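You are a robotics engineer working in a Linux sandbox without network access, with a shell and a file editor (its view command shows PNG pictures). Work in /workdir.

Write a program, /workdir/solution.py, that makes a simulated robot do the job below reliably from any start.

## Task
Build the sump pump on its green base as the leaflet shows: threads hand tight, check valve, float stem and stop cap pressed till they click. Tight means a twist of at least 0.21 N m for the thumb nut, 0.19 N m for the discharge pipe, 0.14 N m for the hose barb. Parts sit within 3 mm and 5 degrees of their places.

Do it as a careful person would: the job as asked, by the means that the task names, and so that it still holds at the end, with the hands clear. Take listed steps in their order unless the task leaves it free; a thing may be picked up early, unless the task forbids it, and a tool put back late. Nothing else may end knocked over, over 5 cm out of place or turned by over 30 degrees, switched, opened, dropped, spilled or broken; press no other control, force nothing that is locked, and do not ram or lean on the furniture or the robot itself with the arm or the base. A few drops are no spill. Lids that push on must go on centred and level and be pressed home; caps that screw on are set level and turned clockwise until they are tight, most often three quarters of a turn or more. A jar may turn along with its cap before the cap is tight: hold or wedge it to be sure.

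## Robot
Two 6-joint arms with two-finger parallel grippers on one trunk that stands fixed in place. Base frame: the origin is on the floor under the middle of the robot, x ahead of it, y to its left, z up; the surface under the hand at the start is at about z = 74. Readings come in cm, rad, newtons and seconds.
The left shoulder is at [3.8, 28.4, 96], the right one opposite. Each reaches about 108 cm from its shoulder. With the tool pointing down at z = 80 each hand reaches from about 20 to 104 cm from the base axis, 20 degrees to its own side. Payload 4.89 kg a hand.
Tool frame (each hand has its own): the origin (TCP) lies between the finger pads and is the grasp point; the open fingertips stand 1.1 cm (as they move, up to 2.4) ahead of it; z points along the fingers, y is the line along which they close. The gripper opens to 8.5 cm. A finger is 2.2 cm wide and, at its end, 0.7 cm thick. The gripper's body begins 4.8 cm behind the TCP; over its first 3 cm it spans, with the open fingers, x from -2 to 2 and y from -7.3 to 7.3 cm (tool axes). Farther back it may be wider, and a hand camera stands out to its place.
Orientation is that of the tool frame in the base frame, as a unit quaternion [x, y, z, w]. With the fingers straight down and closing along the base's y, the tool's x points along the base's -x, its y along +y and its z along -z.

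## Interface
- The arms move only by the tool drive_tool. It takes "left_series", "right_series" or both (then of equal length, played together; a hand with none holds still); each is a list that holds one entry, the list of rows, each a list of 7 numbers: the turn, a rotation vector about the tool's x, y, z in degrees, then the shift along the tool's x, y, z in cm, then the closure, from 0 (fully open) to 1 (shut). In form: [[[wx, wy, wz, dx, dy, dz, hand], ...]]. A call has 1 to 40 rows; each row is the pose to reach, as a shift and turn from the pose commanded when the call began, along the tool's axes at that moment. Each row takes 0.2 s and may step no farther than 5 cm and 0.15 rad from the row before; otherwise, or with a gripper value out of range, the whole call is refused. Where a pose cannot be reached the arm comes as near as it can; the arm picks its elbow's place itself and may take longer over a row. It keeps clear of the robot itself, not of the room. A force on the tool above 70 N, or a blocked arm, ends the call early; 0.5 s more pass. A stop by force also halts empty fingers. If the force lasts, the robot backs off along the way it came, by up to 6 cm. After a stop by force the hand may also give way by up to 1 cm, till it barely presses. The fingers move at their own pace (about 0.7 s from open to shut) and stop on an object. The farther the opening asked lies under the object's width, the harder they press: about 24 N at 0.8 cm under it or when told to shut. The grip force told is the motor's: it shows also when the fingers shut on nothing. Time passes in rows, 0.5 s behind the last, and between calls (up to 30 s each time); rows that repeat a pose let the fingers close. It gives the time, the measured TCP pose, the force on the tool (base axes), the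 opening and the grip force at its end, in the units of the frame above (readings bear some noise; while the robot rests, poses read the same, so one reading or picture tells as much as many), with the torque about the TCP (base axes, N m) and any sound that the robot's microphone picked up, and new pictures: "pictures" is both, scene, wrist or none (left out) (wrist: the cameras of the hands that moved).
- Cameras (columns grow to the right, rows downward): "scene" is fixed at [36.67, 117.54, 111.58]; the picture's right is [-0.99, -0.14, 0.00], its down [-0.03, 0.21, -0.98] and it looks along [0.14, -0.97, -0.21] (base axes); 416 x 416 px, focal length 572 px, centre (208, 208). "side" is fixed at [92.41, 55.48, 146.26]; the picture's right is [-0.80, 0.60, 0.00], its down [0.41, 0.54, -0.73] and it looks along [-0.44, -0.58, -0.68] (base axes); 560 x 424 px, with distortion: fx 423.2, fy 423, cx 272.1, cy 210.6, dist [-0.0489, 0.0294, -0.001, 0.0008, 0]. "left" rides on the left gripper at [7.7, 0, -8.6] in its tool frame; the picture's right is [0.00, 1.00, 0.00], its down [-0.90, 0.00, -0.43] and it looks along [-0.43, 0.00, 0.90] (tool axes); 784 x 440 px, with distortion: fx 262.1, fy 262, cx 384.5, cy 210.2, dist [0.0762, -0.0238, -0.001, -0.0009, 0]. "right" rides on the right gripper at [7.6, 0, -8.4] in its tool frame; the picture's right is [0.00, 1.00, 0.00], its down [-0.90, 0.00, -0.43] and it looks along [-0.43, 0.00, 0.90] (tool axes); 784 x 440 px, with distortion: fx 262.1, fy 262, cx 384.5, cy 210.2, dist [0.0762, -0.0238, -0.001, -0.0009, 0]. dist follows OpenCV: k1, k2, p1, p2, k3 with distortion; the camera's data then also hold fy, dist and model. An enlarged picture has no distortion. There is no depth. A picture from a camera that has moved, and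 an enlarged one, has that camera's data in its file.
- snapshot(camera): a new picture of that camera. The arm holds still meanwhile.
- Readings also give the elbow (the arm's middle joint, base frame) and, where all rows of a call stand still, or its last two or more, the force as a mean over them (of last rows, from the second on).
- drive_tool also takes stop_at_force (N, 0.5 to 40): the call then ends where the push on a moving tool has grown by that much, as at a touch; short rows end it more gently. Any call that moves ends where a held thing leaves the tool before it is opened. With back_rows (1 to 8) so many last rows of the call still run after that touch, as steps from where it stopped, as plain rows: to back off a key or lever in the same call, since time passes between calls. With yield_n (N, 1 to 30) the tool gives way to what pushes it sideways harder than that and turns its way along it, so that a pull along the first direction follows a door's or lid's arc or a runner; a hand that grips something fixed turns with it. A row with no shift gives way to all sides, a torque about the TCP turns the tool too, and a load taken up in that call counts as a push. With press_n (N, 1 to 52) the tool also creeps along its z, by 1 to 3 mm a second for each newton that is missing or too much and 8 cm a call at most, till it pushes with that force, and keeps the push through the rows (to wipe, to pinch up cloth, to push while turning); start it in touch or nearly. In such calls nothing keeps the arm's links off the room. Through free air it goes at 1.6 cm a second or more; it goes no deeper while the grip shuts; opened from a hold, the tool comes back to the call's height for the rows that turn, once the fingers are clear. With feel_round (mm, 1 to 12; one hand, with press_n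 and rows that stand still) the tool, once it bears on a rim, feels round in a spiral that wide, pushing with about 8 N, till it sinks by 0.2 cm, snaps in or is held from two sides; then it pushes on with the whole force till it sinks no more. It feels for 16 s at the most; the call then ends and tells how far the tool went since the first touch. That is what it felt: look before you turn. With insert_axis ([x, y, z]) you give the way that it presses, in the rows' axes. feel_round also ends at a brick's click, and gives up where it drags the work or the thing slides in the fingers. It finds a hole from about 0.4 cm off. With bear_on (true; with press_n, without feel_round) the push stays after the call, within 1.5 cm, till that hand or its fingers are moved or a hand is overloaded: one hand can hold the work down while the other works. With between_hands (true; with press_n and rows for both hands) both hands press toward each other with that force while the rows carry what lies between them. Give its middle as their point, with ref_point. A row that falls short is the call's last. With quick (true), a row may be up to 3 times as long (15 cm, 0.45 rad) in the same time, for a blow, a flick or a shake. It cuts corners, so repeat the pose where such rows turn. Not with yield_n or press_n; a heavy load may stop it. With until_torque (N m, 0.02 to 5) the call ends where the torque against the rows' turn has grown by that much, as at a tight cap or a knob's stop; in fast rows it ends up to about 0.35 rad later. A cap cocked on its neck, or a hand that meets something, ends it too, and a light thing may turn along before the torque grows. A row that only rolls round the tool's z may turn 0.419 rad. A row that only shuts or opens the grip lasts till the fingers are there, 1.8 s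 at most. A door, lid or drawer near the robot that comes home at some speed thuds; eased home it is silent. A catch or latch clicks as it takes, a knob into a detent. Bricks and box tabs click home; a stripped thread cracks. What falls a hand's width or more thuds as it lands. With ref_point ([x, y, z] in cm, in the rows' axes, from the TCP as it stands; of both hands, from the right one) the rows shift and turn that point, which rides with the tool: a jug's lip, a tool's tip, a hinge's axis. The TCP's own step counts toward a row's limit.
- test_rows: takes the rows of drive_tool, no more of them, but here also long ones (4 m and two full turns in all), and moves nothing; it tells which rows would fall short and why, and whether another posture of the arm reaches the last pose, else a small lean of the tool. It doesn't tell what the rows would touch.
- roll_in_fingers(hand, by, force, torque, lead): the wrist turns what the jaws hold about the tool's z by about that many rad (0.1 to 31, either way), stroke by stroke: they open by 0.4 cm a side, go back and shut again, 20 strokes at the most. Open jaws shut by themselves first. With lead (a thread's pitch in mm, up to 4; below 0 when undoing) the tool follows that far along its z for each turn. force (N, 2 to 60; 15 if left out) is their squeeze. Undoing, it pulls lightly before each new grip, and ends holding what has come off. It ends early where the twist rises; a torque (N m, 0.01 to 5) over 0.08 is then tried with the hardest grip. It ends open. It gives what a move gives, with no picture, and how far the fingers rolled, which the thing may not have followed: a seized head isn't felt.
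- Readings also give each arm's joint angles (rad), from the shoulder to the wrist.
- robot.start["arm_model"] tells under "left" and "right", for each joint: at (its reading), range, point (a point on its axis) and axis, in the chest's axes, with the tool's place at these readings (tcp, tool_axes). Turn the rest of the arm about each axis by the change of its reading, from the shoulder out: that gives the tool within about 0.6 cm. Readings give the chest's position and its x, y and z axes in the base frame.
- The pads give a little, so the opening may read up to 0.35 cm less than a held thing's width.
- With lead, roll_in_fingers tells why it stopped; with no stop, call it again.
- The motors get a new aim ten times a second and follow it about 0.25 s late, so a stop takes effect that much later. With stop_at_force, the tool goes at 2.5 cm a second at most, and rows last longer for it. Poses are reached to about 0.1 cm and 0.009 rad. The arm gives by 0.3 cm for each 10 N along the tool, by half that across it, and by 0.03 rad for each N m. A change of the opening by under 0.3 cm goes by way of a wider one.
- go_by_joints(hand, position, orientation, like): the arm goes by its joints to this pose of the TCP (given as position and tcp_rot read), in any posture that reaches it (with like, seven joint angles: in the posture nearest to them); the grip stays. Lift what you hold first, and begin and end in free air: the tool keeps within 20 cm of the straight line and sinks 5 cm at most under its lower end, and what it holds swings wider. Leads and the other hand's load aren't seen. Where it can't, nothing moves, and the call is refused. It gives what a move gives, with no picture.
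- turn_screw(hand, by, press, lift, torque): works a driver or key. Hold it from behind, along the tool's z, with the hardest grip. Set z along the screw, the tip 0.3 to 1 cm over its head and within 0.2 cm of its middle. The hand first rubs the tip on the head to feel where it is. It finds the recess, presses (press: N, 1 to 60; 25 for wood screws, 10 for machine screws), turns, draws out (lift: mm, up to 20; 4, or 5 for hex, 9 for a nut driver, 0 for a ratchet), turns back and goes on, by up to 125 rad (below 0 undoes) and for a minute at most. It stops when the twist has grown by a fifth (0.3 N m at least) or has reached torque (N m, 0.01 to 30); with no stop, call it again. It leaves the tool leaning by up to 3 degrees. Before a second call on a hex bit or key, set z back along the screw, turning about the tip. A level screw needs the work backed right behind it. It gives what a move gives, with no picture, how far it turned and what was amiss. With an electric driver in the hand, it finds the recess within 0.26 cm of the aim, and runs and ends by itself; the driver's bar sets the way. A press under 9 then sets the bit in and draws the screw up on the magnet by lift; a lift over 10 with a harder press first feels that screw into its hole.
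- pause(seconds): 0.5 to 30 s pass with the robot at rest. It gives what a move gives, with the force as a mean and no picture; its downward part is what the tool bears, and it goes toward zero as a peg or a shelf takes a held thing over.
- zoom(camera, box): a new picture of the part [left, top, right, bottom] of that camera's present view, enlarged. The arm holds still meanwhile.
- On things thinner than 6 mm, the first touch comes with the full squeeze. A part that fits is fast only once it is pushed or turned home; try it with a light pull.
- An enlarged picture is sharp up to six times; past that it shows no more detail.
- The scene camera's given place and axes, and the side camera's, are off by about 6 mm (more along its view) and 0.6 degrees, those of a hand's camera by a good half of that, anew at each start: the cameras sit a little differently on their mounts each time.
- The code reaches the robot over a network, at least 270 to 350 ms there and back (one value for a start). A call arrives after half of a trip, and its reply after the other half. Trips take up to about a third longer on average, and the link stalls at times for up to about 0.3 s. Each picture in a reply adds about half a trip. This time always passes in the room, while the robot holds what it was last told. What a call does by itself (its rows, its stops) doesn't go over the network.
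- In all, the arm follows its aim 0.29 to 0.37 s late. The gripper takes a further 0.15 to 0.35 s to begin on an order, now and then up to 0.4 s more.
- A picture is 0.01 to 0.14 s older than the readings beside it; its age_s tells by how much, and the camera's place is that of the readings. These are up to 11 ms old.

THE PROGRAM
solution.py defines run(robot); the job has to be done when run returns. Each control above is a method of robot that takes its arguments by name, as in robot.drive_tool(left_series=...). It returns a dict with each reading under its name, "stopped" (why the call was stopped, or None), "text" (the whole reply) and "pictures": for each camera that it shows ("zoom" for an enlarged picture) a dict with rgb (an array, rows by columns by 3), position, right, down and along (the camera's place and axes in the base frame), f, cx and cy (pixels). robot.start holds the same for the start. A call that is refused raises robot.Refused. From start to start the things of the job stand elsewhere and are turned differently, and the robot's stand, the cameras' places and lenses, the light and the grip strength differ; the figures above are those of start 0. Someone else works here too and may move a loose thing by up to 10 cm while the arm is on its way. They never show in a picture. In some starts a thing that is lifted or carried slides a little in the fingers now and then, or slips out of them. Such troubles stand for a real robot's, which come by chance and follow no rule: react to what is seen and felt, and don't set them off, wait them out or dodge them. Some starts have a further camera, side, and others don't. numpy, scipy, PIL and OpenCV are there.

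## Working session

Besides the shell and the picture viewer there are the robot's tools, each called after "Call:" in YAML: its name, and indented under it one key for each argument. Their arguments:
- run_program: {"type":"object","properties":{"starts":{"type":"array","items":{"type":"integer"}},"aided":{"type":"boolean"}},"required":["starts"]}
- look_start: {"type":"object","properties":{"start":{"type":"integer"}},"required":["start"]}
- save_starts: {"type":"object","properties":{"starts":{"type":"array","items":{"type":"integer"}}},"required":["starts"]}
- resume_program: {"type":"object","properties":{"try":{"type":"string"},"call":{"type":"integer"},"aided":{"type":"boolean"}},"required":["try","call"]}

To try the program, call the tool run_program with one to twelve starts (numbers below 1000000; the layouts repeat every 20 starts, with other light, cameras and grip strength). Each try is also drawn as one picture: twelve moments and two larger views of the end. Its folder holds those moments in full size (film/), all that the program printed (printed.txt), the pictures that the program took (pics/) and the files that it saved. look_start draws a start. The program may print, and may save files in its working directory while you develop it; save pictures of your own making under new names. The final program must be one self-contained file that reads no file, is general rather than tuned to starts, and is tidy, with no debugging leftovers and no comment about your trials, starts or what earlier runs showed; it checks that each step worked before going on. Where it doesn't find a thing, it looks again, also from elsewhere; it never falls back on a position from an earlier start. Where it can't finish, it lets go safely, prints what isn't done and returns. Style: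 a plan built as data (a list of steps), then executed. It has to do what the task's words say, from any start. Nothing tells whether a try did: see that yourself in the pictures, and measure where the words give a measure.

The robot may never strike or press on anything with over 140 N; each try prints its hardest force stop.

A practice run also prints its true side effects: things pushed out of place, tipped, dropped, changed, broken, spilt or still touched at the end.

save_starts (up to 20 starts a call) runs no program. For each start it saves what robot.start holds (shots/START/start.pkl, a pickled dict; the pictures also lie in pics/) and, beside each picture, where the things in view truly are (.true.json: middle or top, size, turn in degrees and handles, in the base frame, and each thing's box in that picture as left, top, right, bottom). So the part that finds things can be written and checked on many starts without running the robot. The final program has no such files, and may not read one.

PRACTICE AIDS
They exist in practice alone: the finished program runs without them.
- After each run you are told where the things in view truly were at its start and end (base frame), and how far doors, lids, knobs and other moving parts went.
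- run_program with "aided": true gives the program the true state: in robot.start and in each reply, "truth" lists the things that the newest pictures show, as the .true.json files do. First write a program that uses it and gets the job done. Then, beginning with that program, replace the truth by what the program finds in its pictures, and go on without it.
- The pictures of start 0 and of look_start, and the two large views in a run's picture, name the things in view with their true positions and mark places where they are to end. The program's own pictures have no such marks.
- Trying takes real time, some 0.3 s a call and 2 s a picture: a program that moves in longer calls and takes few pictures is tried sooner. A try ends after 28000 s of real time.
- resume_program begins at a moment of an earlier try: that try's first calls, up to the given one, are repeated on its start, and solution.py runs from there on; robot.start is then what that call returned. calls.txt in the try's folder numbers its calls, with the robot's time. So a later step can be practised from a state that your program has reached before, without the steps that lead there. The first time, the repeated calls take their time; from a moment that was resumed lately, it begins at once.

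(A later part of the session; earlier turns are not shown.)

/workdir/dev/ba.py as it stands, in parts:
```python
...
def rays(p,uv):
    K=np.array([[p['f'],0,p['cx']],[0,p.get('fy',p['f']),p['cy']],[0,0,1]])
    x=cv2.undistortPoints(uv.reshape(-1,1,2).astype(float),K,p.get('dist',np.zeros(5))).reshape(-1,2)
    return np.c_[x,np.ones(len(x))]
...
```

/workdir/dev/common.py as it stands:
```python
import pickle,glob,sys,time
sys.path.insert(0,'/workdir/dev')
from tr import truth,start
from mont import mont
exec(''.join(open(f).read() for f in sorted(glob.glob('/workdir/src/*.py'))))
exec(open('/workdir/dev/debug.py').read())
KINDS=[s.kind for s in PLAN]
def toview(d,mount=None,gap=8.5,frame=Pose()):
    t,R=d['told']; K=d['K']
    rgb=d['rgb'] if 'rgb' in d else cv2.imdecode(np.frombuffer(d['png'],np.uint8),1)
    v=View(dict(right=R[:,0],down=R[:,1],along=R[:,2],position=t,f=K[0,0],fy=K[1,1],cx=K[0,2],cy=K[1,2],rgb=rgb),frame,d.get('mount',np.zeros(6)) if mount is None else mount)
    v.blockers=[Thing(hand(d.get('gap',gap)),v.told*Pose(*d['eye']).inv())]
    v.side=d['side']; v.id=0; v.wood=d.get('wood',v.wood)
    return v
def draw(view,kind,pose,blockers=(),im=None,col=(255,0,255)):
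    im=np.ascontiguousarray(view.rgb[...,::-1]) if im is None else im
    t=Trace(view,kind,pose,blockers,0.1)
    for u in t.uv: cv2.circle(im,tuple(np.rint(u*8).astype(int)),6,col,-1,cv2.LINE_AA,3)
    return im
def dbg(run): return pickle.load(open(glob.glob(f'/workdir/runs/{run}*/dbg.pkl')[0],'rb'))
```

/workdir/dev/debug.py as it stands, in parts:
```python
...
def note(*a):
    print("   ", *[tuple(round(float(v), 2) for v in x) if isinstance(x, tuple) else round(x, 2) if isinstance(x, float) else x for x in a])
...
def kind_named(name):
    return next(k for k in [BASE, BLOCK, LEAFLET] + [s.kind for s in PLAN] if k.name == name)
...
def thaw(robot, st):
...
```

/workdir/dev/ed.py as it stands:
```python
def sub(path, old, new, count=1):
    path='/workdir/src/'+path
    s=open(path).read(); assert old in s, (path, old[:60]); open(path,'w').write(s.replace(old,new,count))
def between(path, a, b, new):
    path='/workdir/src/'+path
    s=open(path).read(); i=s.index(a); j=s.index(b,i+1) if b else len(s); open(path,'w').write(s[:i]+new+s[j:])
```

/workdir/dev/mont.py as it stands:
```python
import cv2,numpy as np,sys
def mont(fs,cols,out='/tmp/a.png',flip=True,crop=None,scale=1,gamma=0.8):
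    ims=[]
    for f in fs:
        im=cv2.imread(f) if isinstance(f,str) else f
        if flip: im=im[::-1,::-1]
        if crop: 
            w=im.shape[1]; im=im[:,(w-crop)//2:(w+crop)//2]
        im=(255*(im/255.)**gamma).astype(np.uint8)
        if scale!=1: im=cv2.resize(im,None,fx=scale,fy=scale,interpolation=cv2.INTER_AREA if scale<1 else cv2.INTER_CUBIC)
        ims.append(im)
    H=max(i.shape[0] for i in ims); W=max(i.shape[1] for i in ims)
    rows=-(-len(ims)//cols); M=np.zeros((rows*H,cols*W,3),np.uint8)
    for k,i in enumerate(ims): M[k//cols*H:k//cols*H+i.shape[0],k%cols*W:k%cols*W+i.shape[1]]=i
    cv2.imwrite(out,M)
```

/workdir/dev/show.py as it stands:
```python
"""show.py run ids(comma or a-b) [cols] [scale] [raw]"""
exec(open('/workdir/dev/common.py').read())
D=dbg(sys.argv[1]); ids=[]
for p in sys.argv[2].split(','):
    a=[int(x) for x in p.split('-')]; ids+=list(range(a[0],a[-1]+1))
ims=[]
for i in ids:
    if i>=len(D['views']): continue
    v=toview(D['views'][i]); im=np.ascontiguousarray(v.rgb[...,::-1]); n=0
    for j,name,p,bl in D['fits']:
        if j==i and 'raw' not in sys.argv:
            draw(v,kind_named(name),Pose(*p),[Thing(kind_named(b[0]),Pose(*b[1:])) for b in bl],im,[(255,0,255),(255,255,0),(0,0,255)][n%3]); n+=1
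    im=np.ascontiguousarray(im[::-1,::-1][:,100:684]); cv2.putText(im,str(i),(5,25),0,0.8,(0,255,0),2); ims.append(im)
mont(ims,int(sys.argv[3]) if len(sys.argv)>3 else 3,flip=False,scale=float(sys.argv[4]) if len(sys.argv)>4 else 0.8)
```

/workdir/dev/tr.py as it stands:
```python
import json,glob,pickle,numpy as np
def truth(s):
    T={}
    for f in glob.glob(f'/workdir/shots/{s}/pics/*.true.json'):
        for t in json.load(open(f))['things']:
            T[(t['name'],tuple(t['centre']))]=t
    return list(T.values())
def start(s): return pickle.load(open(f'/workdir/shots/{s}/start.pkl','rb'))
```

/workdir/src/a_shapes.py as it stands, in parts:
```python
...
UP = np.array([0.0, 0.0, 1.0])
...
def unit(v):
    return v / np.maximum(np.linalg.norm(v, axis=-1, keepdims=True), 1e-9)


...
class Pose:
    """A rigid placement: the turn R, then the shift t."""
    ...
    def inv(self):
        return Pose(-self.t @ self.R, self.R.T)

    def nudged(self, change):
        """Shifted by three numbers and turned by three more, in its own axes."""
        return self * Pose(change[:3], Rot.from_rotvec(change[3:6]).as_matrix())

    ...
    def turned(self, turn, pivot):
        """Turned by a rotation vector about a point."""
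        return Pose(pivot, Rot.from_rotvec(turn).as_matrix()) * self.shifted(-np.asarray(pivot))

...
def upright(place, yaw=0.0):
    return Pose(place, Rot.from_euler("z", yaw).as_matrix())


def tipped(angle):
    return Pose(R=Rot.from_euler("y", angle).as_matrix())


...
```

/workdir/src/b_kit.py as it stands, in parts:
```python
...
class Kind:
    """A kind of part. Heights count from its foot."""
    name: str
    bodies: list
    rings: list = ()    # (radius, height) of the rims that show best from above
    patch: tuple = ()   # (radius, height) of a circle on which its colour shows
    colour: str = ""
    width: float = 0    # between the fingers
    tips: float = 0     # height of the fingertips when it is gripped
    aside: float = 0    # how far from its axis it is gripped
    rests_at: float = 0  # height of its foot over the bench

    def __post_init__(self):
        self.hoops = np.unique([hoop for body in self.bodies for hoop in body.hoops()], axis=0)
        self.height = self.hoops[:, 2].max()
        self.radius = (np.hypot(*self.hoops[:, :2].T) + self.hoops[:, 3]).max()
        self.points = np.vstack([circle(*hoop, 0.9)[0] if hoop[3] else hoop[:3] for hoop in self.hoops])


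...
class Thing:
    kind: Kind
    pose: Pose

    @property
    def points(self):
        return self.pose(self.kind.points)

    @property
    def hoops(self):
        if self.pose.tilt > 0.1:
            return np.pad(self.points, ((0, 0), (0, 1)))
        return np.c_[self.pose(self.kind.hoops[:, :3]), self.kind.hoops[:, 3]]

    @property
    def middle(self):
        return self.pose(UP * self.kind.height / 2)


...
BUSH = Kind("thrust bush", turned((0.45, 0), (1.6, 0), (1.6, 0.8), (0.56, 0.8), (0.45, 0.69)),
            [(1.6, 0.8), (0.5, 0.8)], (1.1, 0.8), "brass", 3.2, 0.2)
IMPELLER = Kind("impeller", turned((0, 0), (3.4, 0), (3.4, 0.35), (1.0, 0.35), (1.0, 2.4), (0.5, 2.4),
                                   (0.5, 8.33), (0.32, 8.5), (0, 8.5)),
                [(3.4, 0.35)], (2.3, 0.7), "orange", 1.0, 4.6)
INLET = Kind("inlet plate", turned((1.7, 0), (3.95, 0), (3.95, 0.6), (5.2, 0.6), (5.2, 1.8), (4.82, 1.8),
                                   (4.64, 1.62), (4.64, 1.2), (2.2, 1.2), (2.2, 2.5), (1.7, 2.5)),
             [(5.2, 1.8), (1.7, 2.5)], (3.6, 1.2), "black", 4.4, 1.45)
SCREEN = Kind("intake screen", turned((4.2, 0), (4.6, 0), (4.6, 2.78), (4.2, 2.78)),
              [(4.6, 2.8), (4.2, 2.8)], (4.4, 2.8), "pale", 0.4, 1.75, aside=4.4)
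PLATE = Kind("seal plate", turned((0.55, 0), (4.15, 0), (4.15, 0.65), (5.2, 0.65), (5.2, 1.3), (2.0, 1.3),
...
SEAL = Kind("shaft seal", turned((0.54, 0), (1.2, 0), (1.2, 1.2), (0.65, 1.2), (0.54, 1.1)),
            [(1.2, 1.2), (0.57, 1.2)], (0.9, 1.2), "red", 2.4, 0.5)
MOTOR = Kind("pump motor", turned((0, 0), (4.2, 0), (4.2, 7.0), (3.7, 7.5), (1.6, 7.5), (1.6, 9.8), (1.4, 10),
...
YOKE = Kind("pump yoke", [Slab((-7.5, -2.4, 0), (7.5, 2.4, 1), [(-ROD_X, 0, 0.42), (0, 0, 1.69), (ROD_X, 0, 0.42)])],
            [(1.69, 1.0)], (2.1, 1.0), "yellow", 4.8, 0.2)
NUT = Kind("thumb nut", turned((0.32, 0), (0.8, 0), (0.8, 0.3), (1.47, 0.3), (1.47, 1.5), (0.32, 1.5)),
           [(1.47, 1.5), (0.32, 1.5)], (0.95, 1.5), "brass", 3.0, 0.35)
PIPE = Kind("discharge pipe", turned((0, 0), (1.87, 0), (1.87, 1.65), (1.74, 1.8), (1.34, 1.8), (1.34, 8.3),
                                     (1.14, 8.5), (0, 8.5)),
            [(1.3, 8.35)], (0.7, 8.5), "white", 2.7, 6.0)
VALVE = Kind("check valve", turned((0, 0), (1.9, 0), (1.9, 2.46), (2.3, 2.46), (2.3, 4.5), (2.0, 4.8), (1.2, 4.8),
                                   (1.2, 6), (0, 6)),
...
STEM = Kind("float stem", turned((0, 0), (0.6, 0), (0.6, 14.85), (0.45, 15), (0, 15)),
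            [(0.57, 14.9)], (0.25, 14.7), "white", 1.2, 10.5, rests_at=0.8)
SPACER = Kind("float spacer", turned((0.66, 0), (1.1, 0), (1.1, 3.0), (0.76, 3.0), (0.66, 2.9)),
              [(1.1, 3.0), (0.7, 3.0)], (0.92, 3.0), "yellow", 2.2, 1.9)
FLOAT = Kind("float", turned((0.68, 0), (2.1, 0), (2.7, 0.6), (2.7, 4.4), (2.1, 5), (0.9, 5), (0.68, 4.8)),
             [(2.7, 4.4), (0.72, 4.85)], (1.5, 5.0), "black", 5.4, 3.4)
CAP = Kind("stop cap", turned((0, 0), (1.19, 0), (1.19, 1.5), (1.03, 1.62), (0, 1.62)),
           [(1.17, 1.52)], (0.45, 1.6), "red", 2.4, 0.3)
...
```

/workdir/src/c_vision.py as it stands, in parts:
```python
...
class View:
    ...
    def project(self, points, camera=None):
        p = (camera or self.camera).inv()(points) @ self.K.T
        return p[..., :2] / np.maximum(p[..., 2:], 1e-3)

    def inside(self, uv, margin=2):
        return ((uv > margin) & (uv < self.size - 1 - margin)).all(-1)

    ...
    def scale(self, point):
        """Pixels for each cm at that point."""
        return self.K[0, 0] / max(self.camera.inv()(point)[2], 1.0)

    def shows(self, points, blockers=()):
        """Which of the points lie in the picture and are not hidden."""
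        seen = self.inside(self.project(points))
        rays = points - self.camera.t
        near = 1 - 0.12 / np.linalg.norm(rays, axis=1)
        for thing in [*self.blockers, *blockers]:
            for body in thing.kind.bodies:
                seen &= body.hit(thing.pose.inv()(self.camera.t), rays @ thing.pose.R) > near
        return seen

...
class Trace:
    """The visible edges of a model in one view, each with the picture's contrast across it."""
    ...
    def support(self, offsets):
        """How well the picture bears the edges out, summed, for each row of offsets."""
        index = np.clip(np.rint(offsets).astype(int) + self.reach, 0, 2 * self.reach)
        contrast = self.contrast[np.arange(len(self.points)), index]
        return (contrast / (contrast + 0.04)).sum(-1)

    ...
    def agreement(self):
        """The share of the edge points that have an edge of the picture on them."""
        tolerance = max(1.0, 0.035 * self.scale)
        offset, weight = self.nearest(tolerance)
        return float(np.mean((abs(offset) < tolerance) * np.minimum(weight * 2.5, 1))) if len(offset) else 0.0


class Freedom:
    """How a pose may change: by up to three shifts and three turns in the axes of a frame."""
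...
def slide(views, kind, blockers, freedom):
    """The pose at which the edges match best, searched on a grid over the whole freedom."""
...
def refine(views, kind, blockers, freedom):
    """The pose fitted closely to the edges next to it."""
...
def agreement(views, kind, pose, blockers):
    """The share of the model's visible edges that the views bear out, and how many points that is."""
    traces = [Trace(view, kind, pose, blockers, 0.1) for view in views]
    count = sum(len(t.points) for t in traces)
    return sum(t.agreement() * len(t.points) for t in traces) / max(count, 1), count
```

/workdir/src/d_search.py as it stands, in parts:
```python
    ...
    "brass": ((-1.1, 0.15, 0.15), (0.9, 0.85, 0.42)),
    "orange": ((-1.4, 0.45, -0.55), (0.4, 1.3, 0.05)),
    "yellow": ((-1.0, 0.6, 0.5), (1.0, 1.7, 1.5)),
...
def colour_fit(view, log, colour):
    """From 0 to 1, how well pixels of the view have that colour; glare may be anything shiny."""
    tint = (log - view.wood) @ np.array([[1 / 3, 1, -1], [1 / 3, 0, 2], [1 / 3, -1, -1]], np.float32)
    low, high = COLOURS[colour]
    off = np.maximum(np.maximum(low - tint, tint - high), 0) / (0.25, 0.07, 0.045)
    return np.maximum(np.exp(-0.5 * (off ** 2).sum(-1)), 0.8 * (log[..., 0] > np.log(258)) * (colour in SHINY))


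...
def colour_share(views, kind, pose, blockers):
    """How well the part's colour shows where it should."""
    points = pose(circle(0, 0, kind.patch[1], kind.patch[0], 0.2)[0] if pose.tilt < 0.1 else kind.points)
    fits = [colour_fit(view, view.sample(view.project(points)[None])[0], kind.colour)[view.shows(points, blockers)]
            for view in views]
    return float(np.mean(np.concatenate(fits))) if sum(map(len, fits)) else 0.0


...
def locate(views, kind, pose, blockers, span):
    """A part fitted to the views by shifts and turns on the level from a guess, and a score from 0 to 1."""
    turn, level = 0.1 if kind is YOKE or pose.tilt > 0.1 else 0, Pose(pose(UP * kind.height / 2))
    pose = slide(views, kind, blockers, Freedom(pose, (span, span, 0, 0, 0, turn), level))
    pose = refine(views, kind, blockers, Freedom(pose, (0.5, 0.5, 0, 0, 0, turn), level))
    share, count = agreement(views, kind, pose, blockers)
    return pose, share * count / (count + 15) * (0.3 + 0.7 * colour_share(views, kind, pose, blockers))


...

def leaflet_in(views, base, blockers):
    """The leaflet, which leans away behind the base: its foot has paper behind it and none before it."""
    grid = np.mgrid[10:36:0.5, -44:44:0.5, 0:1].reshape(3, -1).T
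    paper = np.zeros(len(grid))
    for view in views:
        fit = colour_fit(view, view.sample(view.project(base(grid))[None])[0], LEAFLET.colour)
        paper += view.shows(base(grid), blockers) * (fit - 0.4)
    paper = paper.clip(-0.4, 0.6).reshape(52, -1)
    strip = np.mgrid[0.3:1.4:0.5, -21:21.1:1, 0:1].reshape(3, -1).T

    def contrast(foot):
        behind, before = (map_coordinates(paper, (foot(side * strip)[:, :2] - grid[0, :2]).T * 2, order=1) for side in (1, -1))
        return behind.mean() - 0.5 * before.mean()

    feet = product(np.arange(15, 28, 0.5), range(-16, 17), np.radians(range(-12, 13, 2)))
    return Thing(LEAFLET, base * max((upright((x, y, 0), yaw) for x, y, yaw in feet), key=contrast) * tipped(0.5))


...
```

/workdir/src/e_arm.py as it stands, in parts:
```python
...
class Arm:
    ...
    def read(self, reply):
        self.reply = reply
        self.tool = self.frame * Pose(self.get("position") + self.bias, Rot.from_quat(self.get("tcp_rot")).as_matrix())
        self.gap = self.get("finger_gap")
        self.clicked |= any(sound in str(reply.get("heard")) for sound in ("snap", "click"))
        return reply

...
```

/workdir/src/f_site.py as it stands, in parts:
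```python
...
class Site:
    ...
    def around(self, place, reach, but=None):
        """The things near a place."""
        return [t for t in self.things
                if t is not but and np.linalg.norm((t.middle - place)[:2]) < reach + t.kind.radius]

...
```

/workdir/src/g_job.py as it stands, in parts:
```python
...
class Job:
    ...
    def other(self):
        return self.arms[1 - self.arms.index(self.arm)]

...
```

```bash
cd /workdir; python3 - <<'E'
exec(open('dev/ed.py').read())
sub('d_search.py','"orange": ((-1.4, 0.45, -0.55), (0.4, 1.3, 0.05))','"orange": ((-1.4, 0.25, -0.85), (0.4, 1.3, 0.0))')
sub('b_kit.py','''    @property
    def middle(self):
        return self.pose(UP * self.kind.height / 2)
''','''    @property
    def middle(self):
        return self.pose(UP * self.kind.height / 2)

    def hit(self, eye, rays):
        """For each ray the least t at which eye + t * ray meets the thing."""
        return np.min([body.hit(self.pose.inv()(eye), rays @ self.pose.R) for body in self.kind.bodies], axis=0)
''')
sub('c_vision.py','''            for body in thing.kind.bodies:
                seen &= body.hit(thing.pose.inv()(self.camera.t), rays @ thing.pose.R) > near
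''','''            seen &= thing.hit(self.camera.t, rays) > near
''')
sub('d_search.py','''def leaflet_in(''','''class Clue:
    """What one view says for and against a stray part of some kind, apart from the things that are known."""

    def __init__(self, view, kind, known, bench):
        self.view, self.kind = view, kind
        log = cv2.blur(view.log, (3, 3))[::3, ::3]
        v, u = 3 * np.indices(log.shape[:2])
        self.rays = unit(np.dstack([u, v, np.ones_like(u)]) @ np.linalg.inv(view.K).T @ view.camera.R.T)
        fit, wood, green = (colour_fit(view, log, colour) for colour in (kind.colour, "wood", "green"))
        self.says = fit - np.maximum(np.maximum(wood, green), 0.3 * (1 - fit))
        self.depth = (bench - view.camera.t[2]) / np.minimum(self.rays[..., 2], -0.01)
        for thing in [*view.blockers, *known]:
            if view.inside(view.project(thing.points), -20).any():
                hit = thing.hit(view.camera.t, self.rays.reshape(-1, 3)).reshape(u.shape)
                covered = maximum_filter(hit < np.inf, 5)
                if (fit[covered] - 0.15).sum() > 0:
                    self.says[covered] = np.minimum(self.says[covered], 0)
                self.depth = np.minimum(self.depth, hit)

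    def __call__(self, points):
        """From -1 to 1, whether the part may be at each of the points."""
        uv = self.view.project(points)
        u, v = np.moveaxis(np.clip(uv, 0, self.view.size - 3) / 3 + 0.5, -1, 0).astype(int)
        shown = self.view.inside(uv) & (np.linalg.norm(points - self.view.camera.t, axis=-1) < self.depth[v, u] + 0.3)
        return shown * self.says[v, u]

    def spots(self):
        """The patches of the part's colour and size, as (strength, place)."""
        size = 0.5 * np.sqrt(self.kind.radius * self.kind.height) * self.view.K[0, 0] / np.median(self.depth) / 3
        strength = gaussian_filter(self.says.clip(0), size) - 0.8 * gaussian_filter(self.says.clip(0), 3 * size)
        peaks = (strength == maximum_filter(strength, int(6 * size) + 3)) & (strength > 0.06)
        return list(zip(strength[peaks], self.view.camera.t + self.rays[peaks] * (self.depth[peaks, None] - 1)))


def colour_poses(clues, kind, spot, bench):
    """Poses near a spot, turned in any way, in which the part covers its colour in all views; the best first."""
    rng, count = np.random.default_rng(0), 150
    middle = UP * kind.height / 2
    points = rng.permutation(kind.points)[:160] - middle

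    def merit(places, turns):
        moved = points @ turns.as_matrix().transpose(0, 2, 1) + places[:, None]
        return sum(clue(moved) for clue in clues).mean(1) - (bench - 0.15 - moved[..., 2].min(1)).clip(0)

    places, turns = spot + rng.normal(0, 1.5, (count, 3)), Rot.from_rotvec(rng.normal(0, 2, (count, 3)))
    merits = merit(places, turns)
    for k, spread in enumerate(np.geomspace(1.5, 0.05, 120)):
        trials = places + rng.normal(0, spread, (count, 3)), Rot.from_rotvec(rng.normal(0, spread / 3, (count, 3))) * turns
        if k == 40:
            trials = np.tile(places[np.argmax(merits)], (count, 1)), turns
        scores = merit(*trials)
        better = scores > merits
        places[better], merits[better] = trials[0][better], scores[better]
        turns = Rot.from_quat(np.where(better[:, None], trials[1].as_quat(), turns.as_quat()))
    return [Pose(places[k], turns[k].as_matrix()) * Pose(-middle) for k in np.argsort(-merits)]


def end_over_end(kind, pose):
    return pose * Pose(UP * kind.height) * tipped(np.pi)


def plain_pose(kind, pose):
    """The same placing with the part's y level, and with the upper end as its top if both ends are alike."""
    pose = end_over_end(kind, pose) if kind.two_way and pose.tilt > np.pi / 2 else pose
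    if kind is YOKE:
        return upright(pose.t, pose.yaw) if pose.tilt < 0.06 else pose
    tilt = np.pi * round(pose.tilt / np.pi) if np.sin(pose.tilt) < 0.1 else pose.tilt
    middle = UP * kind.height / 2
    return upright(pose(middle), np.arctan2(pose.R[1, 2], pose.R[0, 2])) * tipped(tilt) * Pose(-middle)


def locate_freely(views, kind, pose, blockers):
    """A part fitted to views from several sides by all shifts and turns from a guess."""
    def middle():
        return pose * Pose(UP * kind.height / 2)

    turn = 0.5 / max(kind.radius, kind.height / 2)
    for shift in (0.6, 0.25):
        pose = slide(views, kind, blockers, Freedom(pose, (shift, shift, shift, 0, 0, 0), middle()))
        pose = slide(views, kind, blockers, Freedom(pose, (0, 0, 0, turn, turn, turn * (kind is YOKE)), middle()))
    return refine(views, kind, blockers, Freedom(pose, (0.5, 0.5, 0.5, turn, turn, turn * (kind is YOKE)), middle()))


def stray_at(views, kind, spot, known, bench):
    """The best match of a part in any pose near a spot, as (score, thing)."""
    clues, guesses = [Clue(view, kind, known, bench) for view in views], []
    for pose in colour_poses(clues, kind, spot, bench):
        if len(guesses) < 4 and all(abs(pose.R[:, 2] @ other.R[:, 2]) < 0.9 for other in guesses):
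            guesses.append(pose)
    guesses.append(Pose(Thing(kind, guesses[0]).middle - UP * kind.height / 2, upright(spot, guesses[0].yaw).R))
    guesses += [] if kind.two_way else [end_over_end(kind, pose) for pose in guesses]
    parts = [Thing(kind, plain_pose(kind, locate_freely(views, kind, pose, known))) for pose in guesses]
    scores = [match(views, kind, part.pose, known) * np.clip(0.6 + np.mean([clue(part.points) for clue in clues]), 0, 1)
              for part in parts]
    note("stray", *[f"{s:.2f}/{np.degrees(p.pose.tilt):.0f}" for s, p in zip(scores, parts)])
    return max(scores), parts[np.argmax(scores)]


def leaflet_in(''')
sub('d_search.py','''    share, count = agreement(views, kind, pose, blockers)
    return pose, share * count / (count + 15) * (0.3 + 0.7 * colour_share(views, kind, pose, blockers))
''','''    return pose, match(views, kind, pose, blockers) * (0.3 + 0.7 * colour_share(views, kind, pose, blockers))
''')
sub('c_vision.py','''    return sum(t.agreement() * len(t.points) for t in traces) / max(count, 1), count
''','''    return sum(t.agreement() * len(t.points) for t in traces) / max(count, 1), count


def match(views, kind, pose, blockers):
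    """The agreement, lessened where it rests on few points."""
    share, count = agreement(views, kind, pose, blockers)
    return share * count / (count + 15)
''')
sub('b_kit.py','''    rests_at: float = 0  # height of its foot over the bench
''','''    rests_at: float = 0  # height of its foot over the bench
    two_way: bool = False  # both of its ends are alike
''')
sub('b_kit.py','"brass", 3.2, 0.2)','"brass", 3.2, 0.2, two_way=True)')
sub('b_kit.py','aside=4.4)','aside=4.4, two_way=True)')
sub('b_kit.py','"red", 2.4, 0.5)','"red", 2.4, 0.5, two_way=True)')
sub('b_kit.py','"yellow", 4.8, 0.2)','"yellow", 4.8, 0.2, two_way=True)')
sub('b_kit.py','rests_at=0.8)','rests_at=0.8, two_way=True)')
sub('b_kit.py','"yellow", 2.2, 1.9)','"yellow", 2.2, 1.9, two_way=True)')
sub('b_kit.py','"black", 5.4, 3.4)','"black", 5.4, 3.4, two_way=True)')
E
cat > dev/t_stray.py <<'E'
exec(open('/workdir/dev/common.py').read())
cv2.setNumThreads(1)
D=dbg('021_start27'); ims=[]; rng=np.random.default_rng(1)
for name,t,R,n,st in D['extra']:
    if len(sys.argv)>1 and not any(a in name for a in sys.argv[1:]): continue
    k=kind_named(name); job=thaw(None,st); c=Pose(t,R)(UP*k.height/2)
    tr=[x for x in D['views'][n+2]['truth'] or [] if x['name']==name]
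    tr=min(tr,key=lambda x:np.linalg.norm(x['centre']-c)); c=np.array(tr['centre'])
    vs=[toview(D['views'][n+i]) for i in range(3)]; t0=time.time()
    s,p=stray_at(vs,k,c+rng.normal(0,1,3),job.site.around(c,14),job.bench)
    print(name,round(s,2),p.middle-c,np.degrees(p.pose.tilt).round(),tr['tilt'],'low',(p.points[:,2].min()-job.bench).round(2),round(time.time()-t0,1),'s')
    for v in vs:
        uv=v.project(c); h=int(v.scale(c)*(max(k.radius,k.height/2)*1.5+0.3))
        im=cv2.getRectSubPix(draw(v,k,p.pose),(2*h,2*h),tuple(map(float,uv)))
        ims.append(cv2.resize(im,(230,230),interpolation=cv2.INTER_CUBIC)[::-1,::-1].copy())
mont(ims,6,flip=False,scale=1)
E
python3 dev/t_stray.py
```

```text
    stray 0.25/158 0.77/12 0.22/150 0.27/22 0.47/10 0.25/26 0.30/171 0.27/31 0.29/155 0.26/180
pump motor 0.77 [-0.06 -0.02 -0.04] 12.0 12 low -0.01 9.6 s
    stray 0.26/10 0.29/145 0.26/102 0.21/28 0.25/14 0.26/180 0.25/44 0.24/69 0.22/153 0.26/174
check valve 0.29 [ 0.2  -0.04  0.18] 145.0 90 low -0.6 5.5 s
    stray 0.72/102 0.30/10 0.33/135 0.35/156 0.24/0 0.34/75 0.31/160 0.34/30 0.26/30 0.24/167
hose barb 0.72 [ 0.07 -0.06 -0.04] 102.0 102 low -0.03 4.5 s
    stray 0.31/16 0.34/14 0.36/72 0.35/33 0.33/14
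float 0.36 [ 0.02 -0.08  0.09] 72.0 90 low -0.4 3.0 s
    stray 0.63/90 0.24/0 0.65/90 0.66/89 0.29/12
float spacer 0.66 [ 0.09 -0.15 -0.19] 89.0 90 low -0.14 2.0 s
    stray 0.32/85 0.33/72 0.34/66 0.27/120 0.31/10 0.54/90 0.41/94 0.32/113 0.52/90 0.26/161
thumb nut 0.54 [-0.   -0.09 -0.03] 90.0 90 low -0.03 3.6 s
    stray 0.36/54 0.67/0 0.38/27 0.24/71 0.68/0
shaft seal 0.68 [ 0.25 -0.29 -0.13] 0.0 180 low -0.06 1.7 s
    stray 0.69/89 0.31/65 0.38/72 0.35/68 0.27/20
thrust bush 0.69 [ 0.11 -0.14 -0.09] 89.0 90 low -0.03 2.0 s
```

View /tmp/a.png

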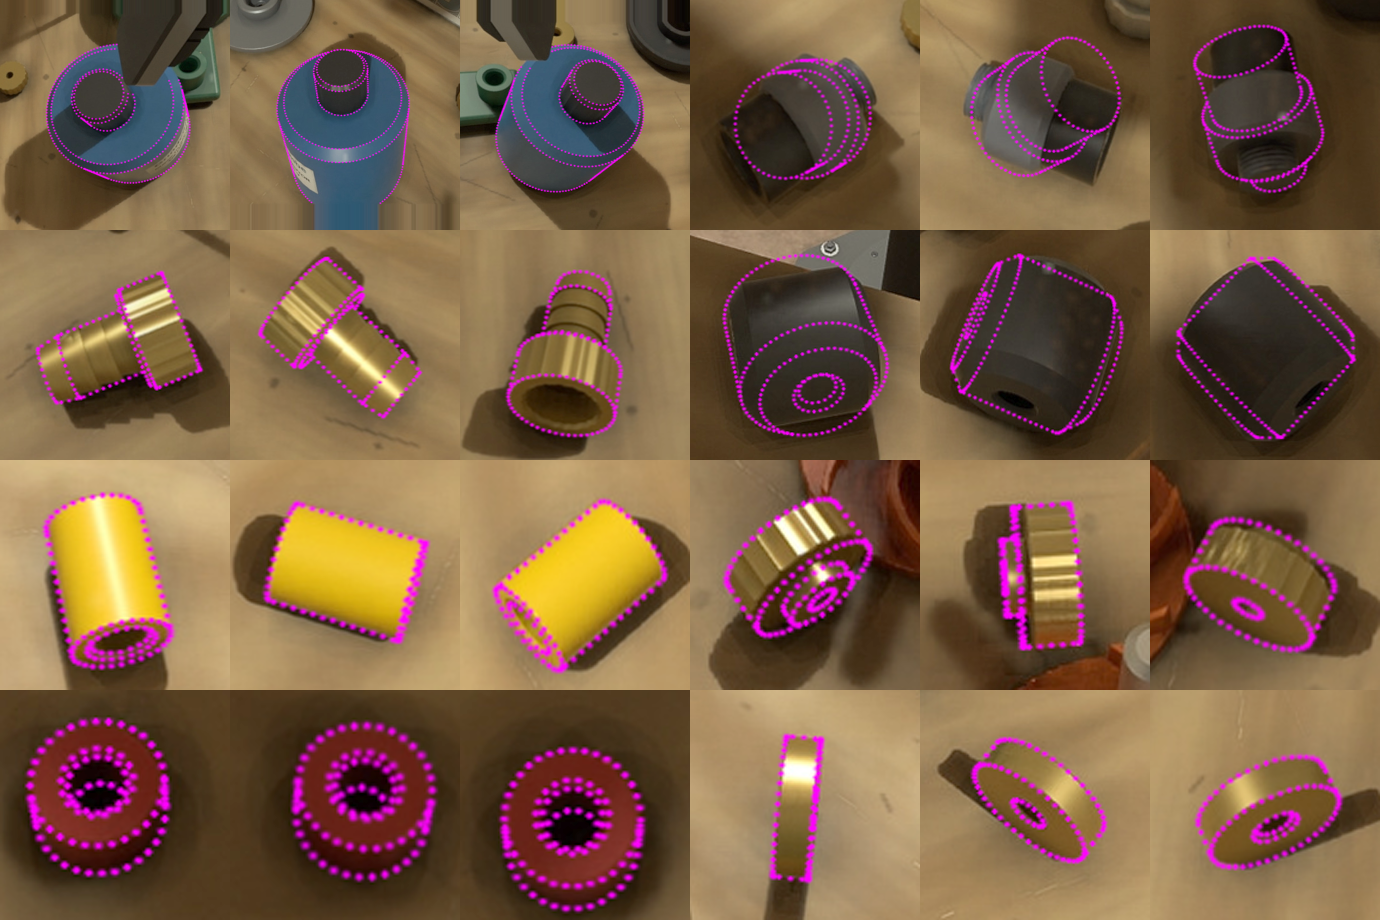

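```bash
cd /workdir; python3 - <<'E'
exec(open('dev/ed.py').read())
between('d_search.py','def colour_poses(','def end_over_end','''def colour_poses(clues, kind, spot, bench):
    """Poses near a spot, turned in many ways, in which the part covers its colour in all views; the best first."""
    rng, count, middle = np.random.default_rng(0), 300, UP * kind.height / 2
    points = rng.permutation(kind.points)[:120] - middle
    poses = np.c_[spot + rng.normal(0, 1.5, (count, 3)), Rot.from_quat(rng.normal(size=(count, 4))).as_rotvec()]
    poses[:5, 3:], merits = 0, np.full(count, -np.inf)
    for k, spread in enumerate(np.geomspace(1.5, 0.05, 90)):
        turning = merits[:, None] >= np.sort(merits)[-6] if k > 30 else 0
        trials = poses + rng.normal(0, spread, (count, 6)) * np.where([1, 1, 1, 0, 0, 0], 1, turning / 3)
        if k == 25:
            trials[:, :3] = poses[np.argmax(merits), :3]
        moved = points @ Rot.from_rotvec(-trials[:, 3:]).as_matrix() + trials[:, None, :3]
        scores = sum(clue(moved) for clue in clues).mean(1) - (bench - 0.15 - moved[..., 2].min(1)).clip(0)
        poses[scores > merits], merits = trials[scores > merits], np.maximum(scores, merits)
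    return [Pose().nudged(pose) * Pose(-middle) for pose in poses[np.argsort(-merits)]]


''')
between('d_search.py','def stray_at(','def leaflet_in','''def stray_at(views, kind, spot, known, bench):
    """The best match of a part in any pose near a spot, as (score, thing)."""
    clues, axes, best = [Clue(view, kind, known, bench) for view in views], [], (0, None)
    for guess in colour_poses(clues, kind, spot, bench):
        if all(abs(guess.R[:, 2] @ axis) < 0.95 for axis in axes):
            axes.append(guess.R[:, 2])
            for pose in [guess] if kind.two_way else [guess, end_over_end(kind, guess)]:
                part = Thing(kind, plain_pose(kind, locate_freely(views, kind, pose, known)))
                colour = np.mean([clue(part.points) for clue in clues])
                note("stray", match(views, kind, part.pose, known), colour, np.degrees(part.pose.tilt))
                best = max(best, (match(views, kind, part.pose, known) * min(0.6 + colour, 1), part), key=lambda b: b[0])
            if best[0] > 0.58 or len(axes) > (20 if colour > 0 else 2):
                break
    return best


''')
E
python3 dev/t_stray.py | awk '/stray/{printf "%s/%s/%d ",$2,$3,$4;next}{print "\n"$0}'
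```

```text
0.24/0.36/142 0.24/0.35/42 0.24/0.43/17 0.25/0.35/154 0.26/0.45/159 0.23/0.4/23 0.76/0.46/11 0.29/0.33/163 
pump motor 0.76 [-0.07 -0.02 -0.04] 12.0 12 low -0.02 9.5 s
0.26/0.29/15 0.31/0.25/170 0.27/0.27/156 0.22/0.19/29 0.31/0.28/152 0.29/0.2/35 0.29/0.31/16 0.33/0.31/160 0.61/0.22/89 0.29/0.1/111 0.25/0.13/155 0.28/0.27/12 0.3/0.25/158 0.29/0.34/25 0.31/0.26/127 0.29/0.23/47 0.26/0.24/133 0.25/0.32/31 0.33/0.24/135 0.27/0.07/55 0.32/0.16/106 0.26/0.22/64 0.3/0.14/76 0.6/0.22/89 0.27/0.13/133 0.3/0.12/42 0.29/0.26/124 0.27/0.11/61 0.28/0.1/143 0.26/0.13/33 0.6/0.22/89 0.26/0.02/91 0.25/0.17/125 0.27/0.15/56 0.27/0.13/137 0.28/0.09/44 0.24/0.22/147 0.25/0.08/43 0.27/0.06/108 0.28/-0.03/71 
check valve 0.5 [ 0.16 -0.2  -0.06] 90.0 90 low 0.0 22.7 s
0.72/0.7/102 0.29/0.29/78 
hose barb 0.72 [ 0.07 -0.06 -0.05] 102.0 102 low -0.04 2.7 s
0.33/0.59/12 0.32/0.61/11 0.38/0.57/24 0.32/0.38/50 0.33/0.51/28 0.35/0.5/31 0.34/0.52/40 0.28/0.47/58 0.34/0.54/58 0.33/0.54/22 0.35/0.52/61 0.39/0.42/59 0.3/0.4/51 0.8/0.45/89 
float 0.8 [ 0.05 -0.14 -0.08] 90.0 90 low -0.13 10.3 s
0.64/0.71/89 
float spacer 0.64 [ 0.1  -0.16 -0.18] 89.0 90 low -0.13 2.4 s
0.39/0.43/93 0.56/0.45/89 0.36/0.41/73 0.31/0.09/93 0.39/0.45/101 0.35/0.48/81 0.42/0.44/70 0.48/0.51/95 0.34/0.49/91 0.32/0.42/88 0.33/0.23/72 0.36/0.37/98 0.4/0.21/70 0.3/0.17/113 0.35/0.3/76 0.37/0.33/108 0.37/0.3/85 0.3/0.14/109 0.31/0.26/114 0.38/0.29/68 0.27/0.27/70 0.33/0.35/106 0.38/0.36/116 0.34/0.27/73 0.28/0.08/110 0.38/0.27/46 0.34/0.34/91 0.36/0.1/84 0.29/0.21/112 0.34/0.2/76 0.31/0.35/80 0.35/0.34/106 0.34/0.18/106 0.28/0.01/88 0.32/0.36/61 0.29/0.36/105 0.42/0.25/32 0.38/0.29/148 0.33/0.38/138 0.34/0.39/42 0.37/0.33/123 0.31/0.33/63 
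thumb nut 0.56 [-0.   -0.09 -0.02] 90.0 90 low -0.02 20.2 s
0.66/0.67/0 
shaft seal 0.66 [ 0.25 -0.28 -0.13] 0.0 180 low -0.06 1.3 s
0.7/0.63/89 
thrust bush 0.7 [ 0.11 -0.13 -0.08] 90.0 90 low -0.01 2.0 s
```

```bash
cd /workdir; cat > /tmp/t.py <<'E'
exec(open('/workdir/dev/common.py').read())
cv2.setNumThreads(1)
D=dbg('021_start27')
def tune(name,make,x0,extra=()):
    _,t,R,n,st=[e for e in D['extra'] if e[0]==name][0]; k=kind_named(name); job=thaw(None,st); c=Pose(t,R)(UP*k.height/2)
    tr=min([x for x in D['views'][n+2]['truth'] if x['name']==name],key=lambda x:np.linalg.norm(x['centre']-c)); c=np.array(tr['centre'])
    vs=[toview(D['views'][n+i]) for i in range(3)]; known=job.site.around(c,14)
    s,p=stray_at(vs,k,c,known,job.bench); pose=p.pose; vs+=[toview(D['views'][i]) for i in extra]; x=list(x0)
    def sc(x,pose):
        K=Kind('x',turned(*make(*x)))
        T=[Trace(v,K,pose,known,0.1) for v in vs]
        return sum(t.support(np.zeros(len(t.points))) for t in T)/sum(len(t.points) for t in T)
    for it in range(3):
        K=Kind('x',turned(*make(*x))); pose=refine(vs,K,known,Freedom(pose,(0.3,0.3,0.3,0.1,0.1,0)))
        for i in range(len(x)):
            x[i]=max(x[i]+np.arange(-0.24,0.25,0.02),key=lambda v:sc(x[:i]+[v]+x[i+1:],pose))
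        print(name,np.array(x),sc(x,pose),agreement(vs,Kind('x',turned(*make(*x))),pose,known))
note=lambda *a:0
tune('thumb nut',lambda a,b,c,d,e:((e,0),(a,0),(a,b),(c,b),(c,d),(e,d)),(0.8,0.45,1.47,1.5,0.32),(60,61))
tune('float spacer',lambda a,b,c:((a,0),(b,0),(b,c),(a,c)),(0.72,1.1,3.0))
tune('thrust bush',lambda a,b,c:((a,0),(b,0),(b,c),(a,c)),(0.5,1.6,0.8))
tune('shaft seal',lambda a,b,c:((a,0),(b,0),(b,c),(a,c)),(0.6,1.2,1.2))
tune('check valve',lambda a,b,c,d,e,f,g,h:((0,0),(a,0),(a,b),(c,b),(c,d),(e,f),(g,f),(g,h),(0,h)),(1.9,2.46,2.3,4.5,2.0,4.8,1.2,6))
E
python3 /tmp/t.py
```

```text
thumb nut [0.8  0.51 1.41 1.48 0.3 ] 0.64970917 (0.7232580186486709, 769)
thumb nut [0.78 0.51 1.49 1.48 0.38] 0.6850616 (0.7815826488623553, 793)
thumb nut [0.78 0.51 1.49 1.48 0.38] 0.6959928 (0.7985494919262197, 793)
float spacer [0.74 1.06 2.98] 0.7897079 (0.786886756270574, 271)
float spacer [0.74 1.06 2.96] 0.7903846 (0.7763649058078048, 271)
float spacer [0.74 1.04 2.96] 0.782431 (0.7468026641576263, 269)
thrust bush [0.5  1.58 0.8 ] 0.7509771 (0.8098859249865601, 263)
thrust bush [0.5  1.56 0.8 ] 0.7517014 (0.7900763345128707, 262)
thrust bush [0.48 1.56 0.8 ] 0.7520846 (0.7862595563171474, 262)
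shaft seal [0.56 1.2  1.18] 0.7781406 (0.802469141444061, 243)
shaft seal [0.54 1.2  1.16] 0.7786808 (0.8101265639192444, 237)
shaft seal [0.56 1.2  1.14] 0.7773399 (0.8067226825641984, 238)
check valve [1.82 2.22 2.28 4.5  1.94 4.78 1.18 6.  ] 0.5823642 (0.632486266689112, 708)
check valve [1.84 2.18 2.28 4.5  1.98 4.78 1.18 6.  ] 0.5964473 (0.6936556634017687, 711)
check valve [1.84 2.16 2.28 4.5  1.98 4.78 1.18 5.98] 0.5960806 (0.6799368326003373, 711)
```

```bash
cd /workdir; python3 - <<'E'
exec(open('dev/ed.py').read())
sub('b_kit.py','turned((0.32, 0), (0.8, 0), (0.8, 0.3), (1.47, 0.3), (1.47, 1.5), (0.32, 1.5))','turned((0.34, 0), (0.78, 0), (0.78, 0.5), (1.47, 0.5), (1.47, 1.49), (0.34, 1.49))')
sub('b_kit.py','turned((0, 0), (1.9, 0), (1.9, 2.46), (2.3, 2.46), (2.3, 4.5), (2.0, 4.8), (1.2, 4.8),','turned((0, 0), (1.86, 0), (1.86, 2.2), (2.29, 2.2), (2.29, 4.5), (2.0, 4.8), (1.2, 4.8),')
sub('b_kit.py','turned((0.66, 0), (1.1, 0), (1.1, 3.0), (0.76, 3.0), (0.66, 2.9))','turned((0.66, 0), (1.07, 0), (1.07, 2.98), (0.76, 2.98), (0.66, 2.88))')
E
cat > dev/t_spots.py <<'E'
exec(open('/workdir/dev/common.py').read())
cv2.setNumThreads(1)
def run_(r,st,ids,extra=()):
    D=dbg(r); job=thaw(None,D['states'][st]); site=job.site
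    vs=[toview(D['views'][i]) for i in ids]
    site.loose+=extra
    for part in list(site.loose):
        known=[t for t in site.things if t is not part]; o=[]
        for v in vs:
            S=[(s,p) for s,p in Clue(v,part.kind,known,job.bench).spots() if 29<p[0]<site.base.pose.t[0]+32]
            S.sort(key=lambda s:-s[0]); vis=v.shows(part.middle[None]+0*UP,known)[0]
            o.append(('V' if vis else '-')+' '.join(f"{s:.2f}"+('*' if np.linalg.norm((p-part.middle)[:2])<3.5 else '') for s,p in S[:3]))
        print(f'{part.kind.name:15}',' | '.join(f'{x:19}' for x in o))
run_('021_start27',99,range(79,85),[Thing(IMPELLER,Pose((43.2,25,74))),Thing(CAP,Pose((52,17,74))),Thing(SEAL,Pose((42.2,-19.1,74)))])
E
python3 dev/t_spots.py; python3 dev/show.py 021_start27 79-84 3 0.8 raw
```

```text
inlet plate     -0.45 0.44 0.09     | -0.24 0.19          | -0.47 0.25 0.15     | -0.30 0.29 0.11     | V0.55* 0.44 0.41    | V0.57 0.55* 0.55*  
float stem      -0.47 0.36          | V0.46 0.10 0.06     | -0.32 0.28 0.17     | -0.48 0.12 0.11     | -0.37 0.32 0.31     | -0.62 0.54 0.18    
intake screen   -                   | -0.48 0.16          | -0.32 0.12 0.11     | -0.50 0.10 0.09     | V0.33 0.23 0.08     | V0.56 0.52 0.19    
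seal plate      -                   | -0.27               | -0.33 0.11 0.08     | -0.20 0.11 0.07     | V0.54* 0.14 0.08    | V0.54 0.54* 0.20   
thumb nut       V0.71* 0.10 0.10    | V0.71* 0.32 0.28    | V0.70*              | V0.45* 0.37 0.26    | -                   | -0.14 0.13         
discharge pipe  V0.55*              | V0.50 0.30* 0.07    | -0.22 0.14* 0.10    | -0.51 0.07* 0.07    | -0.34 0.28          | -0.50 0.49 0.13    
pump yoke       V0.66               | V0.66 0.13          | V0.64 0.55          | V0.48 0.46 0.11     | V0.59               | V0.07*             
pump motor      -                   | -                   | -0.58*              | -0.69*              | V0.49*              | V0.43*             
check valve     V0.62*              | V0.48* 0.27         | V0.42* 0.33 0.11    | V0.38* 0.20 0.11    | -0.15 0.08          | -0.55 0.20 0.20    
hose barb       V0.46* 0.08 0.07    | V0.42* 0.14 0.13    | V0.41*              | V0.46* 0.14 0.12    | -                   | -                  
float           V0.53* 0.44 0.42    | V0.60* 0.18         | V0.52* 0.46 0.25    | V0.48* 0.28 0.11    | -0.44 0.42 0.19     | -0.58 0.22 0.07    
float spacer    V0.66*              | V0.68* 0.22         | -                   | -0.18 0.07          | -                   | -0.10              
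thumb nut       -0.10 0.10 0.10     | -0.32 0.28 0.22     | V0.62*              | V0.62* 0.37 0.26    | V0.45*              | V0.49* 0.14 0.13   
thrust bush     V0.67* 0.14 0.14    | V0.68* 0.43 0.38    | V0.62*              | V0.46 0.42* 0.35    | -0.25*              | -0.21 0.20 0.09    
impeller        -                   | -                   | -0.60*              | -0.62* 0.14         | V0.49*              | V0.42*             
stop cap        -                   | -                   | V0.72 0.26 0.09     | V0.72 0.26 0.21     | V0.65 0.20          | V0.33 0.24 0.12    
shaft seal      V0.49*              | V0.57*              | -0.70 0.29 0.12     | -0.71 0.32 0.25     | -0.70 0.23          | -0.35 0.29 0.27    
```

View /tmp/a.png

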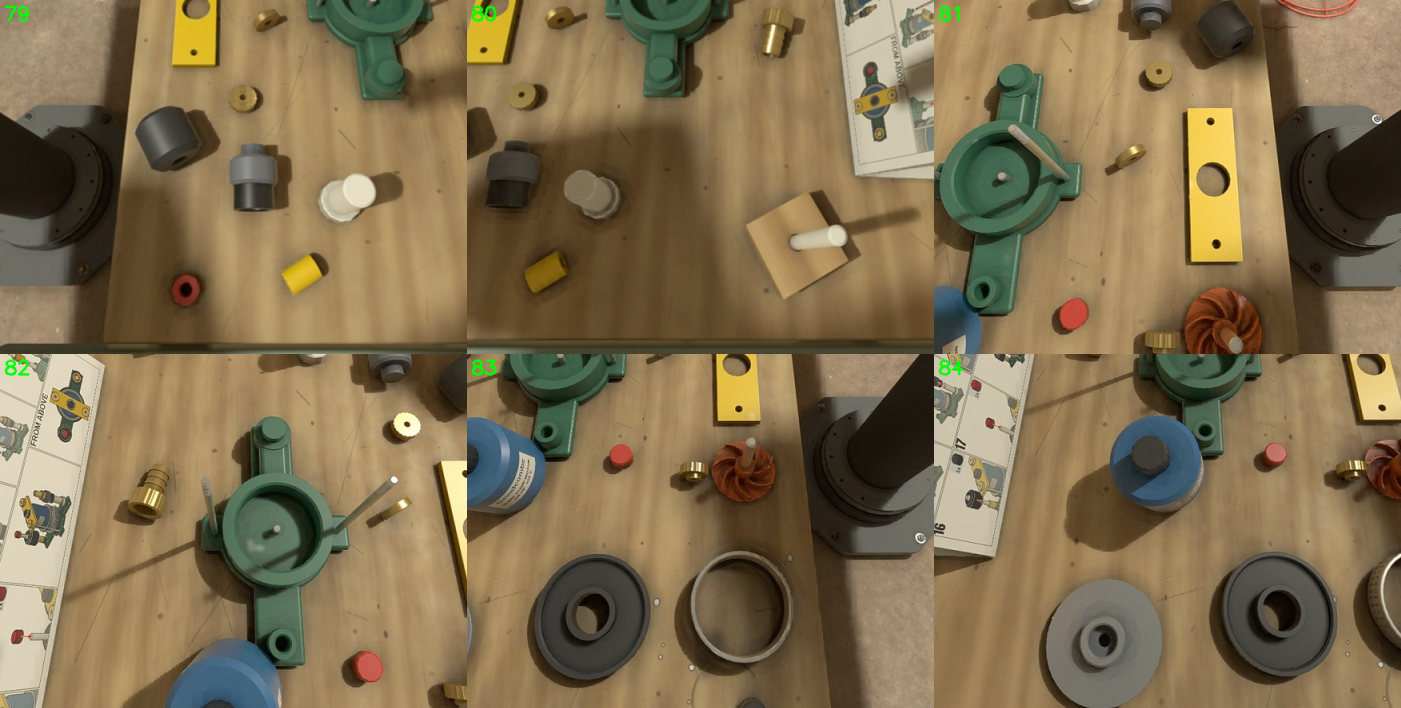

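```bash
cd /workdir; cat > /tmp/t.py <<'E'
exec(open('/workdir/dev/common.py').read())
D=dbg('021_start27'); job=thaw(None,D['states'][99]); site=job.site; ims=[]
site.loose+=[Thing(IMPELLER,Pose((43.2,25,74))),Thing(SEAL,Pose((42.2,-19.1,74)))]
print(site.base.pose.t,[(f.kind.name,f.pose.t) for f in site.fixtures])
for k,ids in ((PIPE,(79,80,82,84)),(INLET,(79,81,83,84)),(SCREEN,(80,82,83,84))):
  for i in ids:
    v=toview(D['views'][i]); c=Clue(v,k,[t for t in site.things if t.kind is not k],job.bench)
    im=cv2.cvtColor(cv2.resize(((c.says+1)*127).clip(0,255).astype(np.uint8),None,fx=3,fy=3),8)
    for s,p in c.spots():
        if s>0.2: cv2.putText(im,f'{s:.2f} {p[0]:.0f},{p[1]:.0f}',tuple(v.project(p).astype(int)),0,0.8,(0,0,255),2)
    ims.append(im)
mont(ims,4,flip=False,scale=0.45)
E
python3 /tmp/t.py
```

```text
[62.54 10.37 73.93] [('leaflet', array([82.54, 11.43, 73.93])), ('block of the float stem', array([ 75.3 , -15.74,  73.93]))]
```

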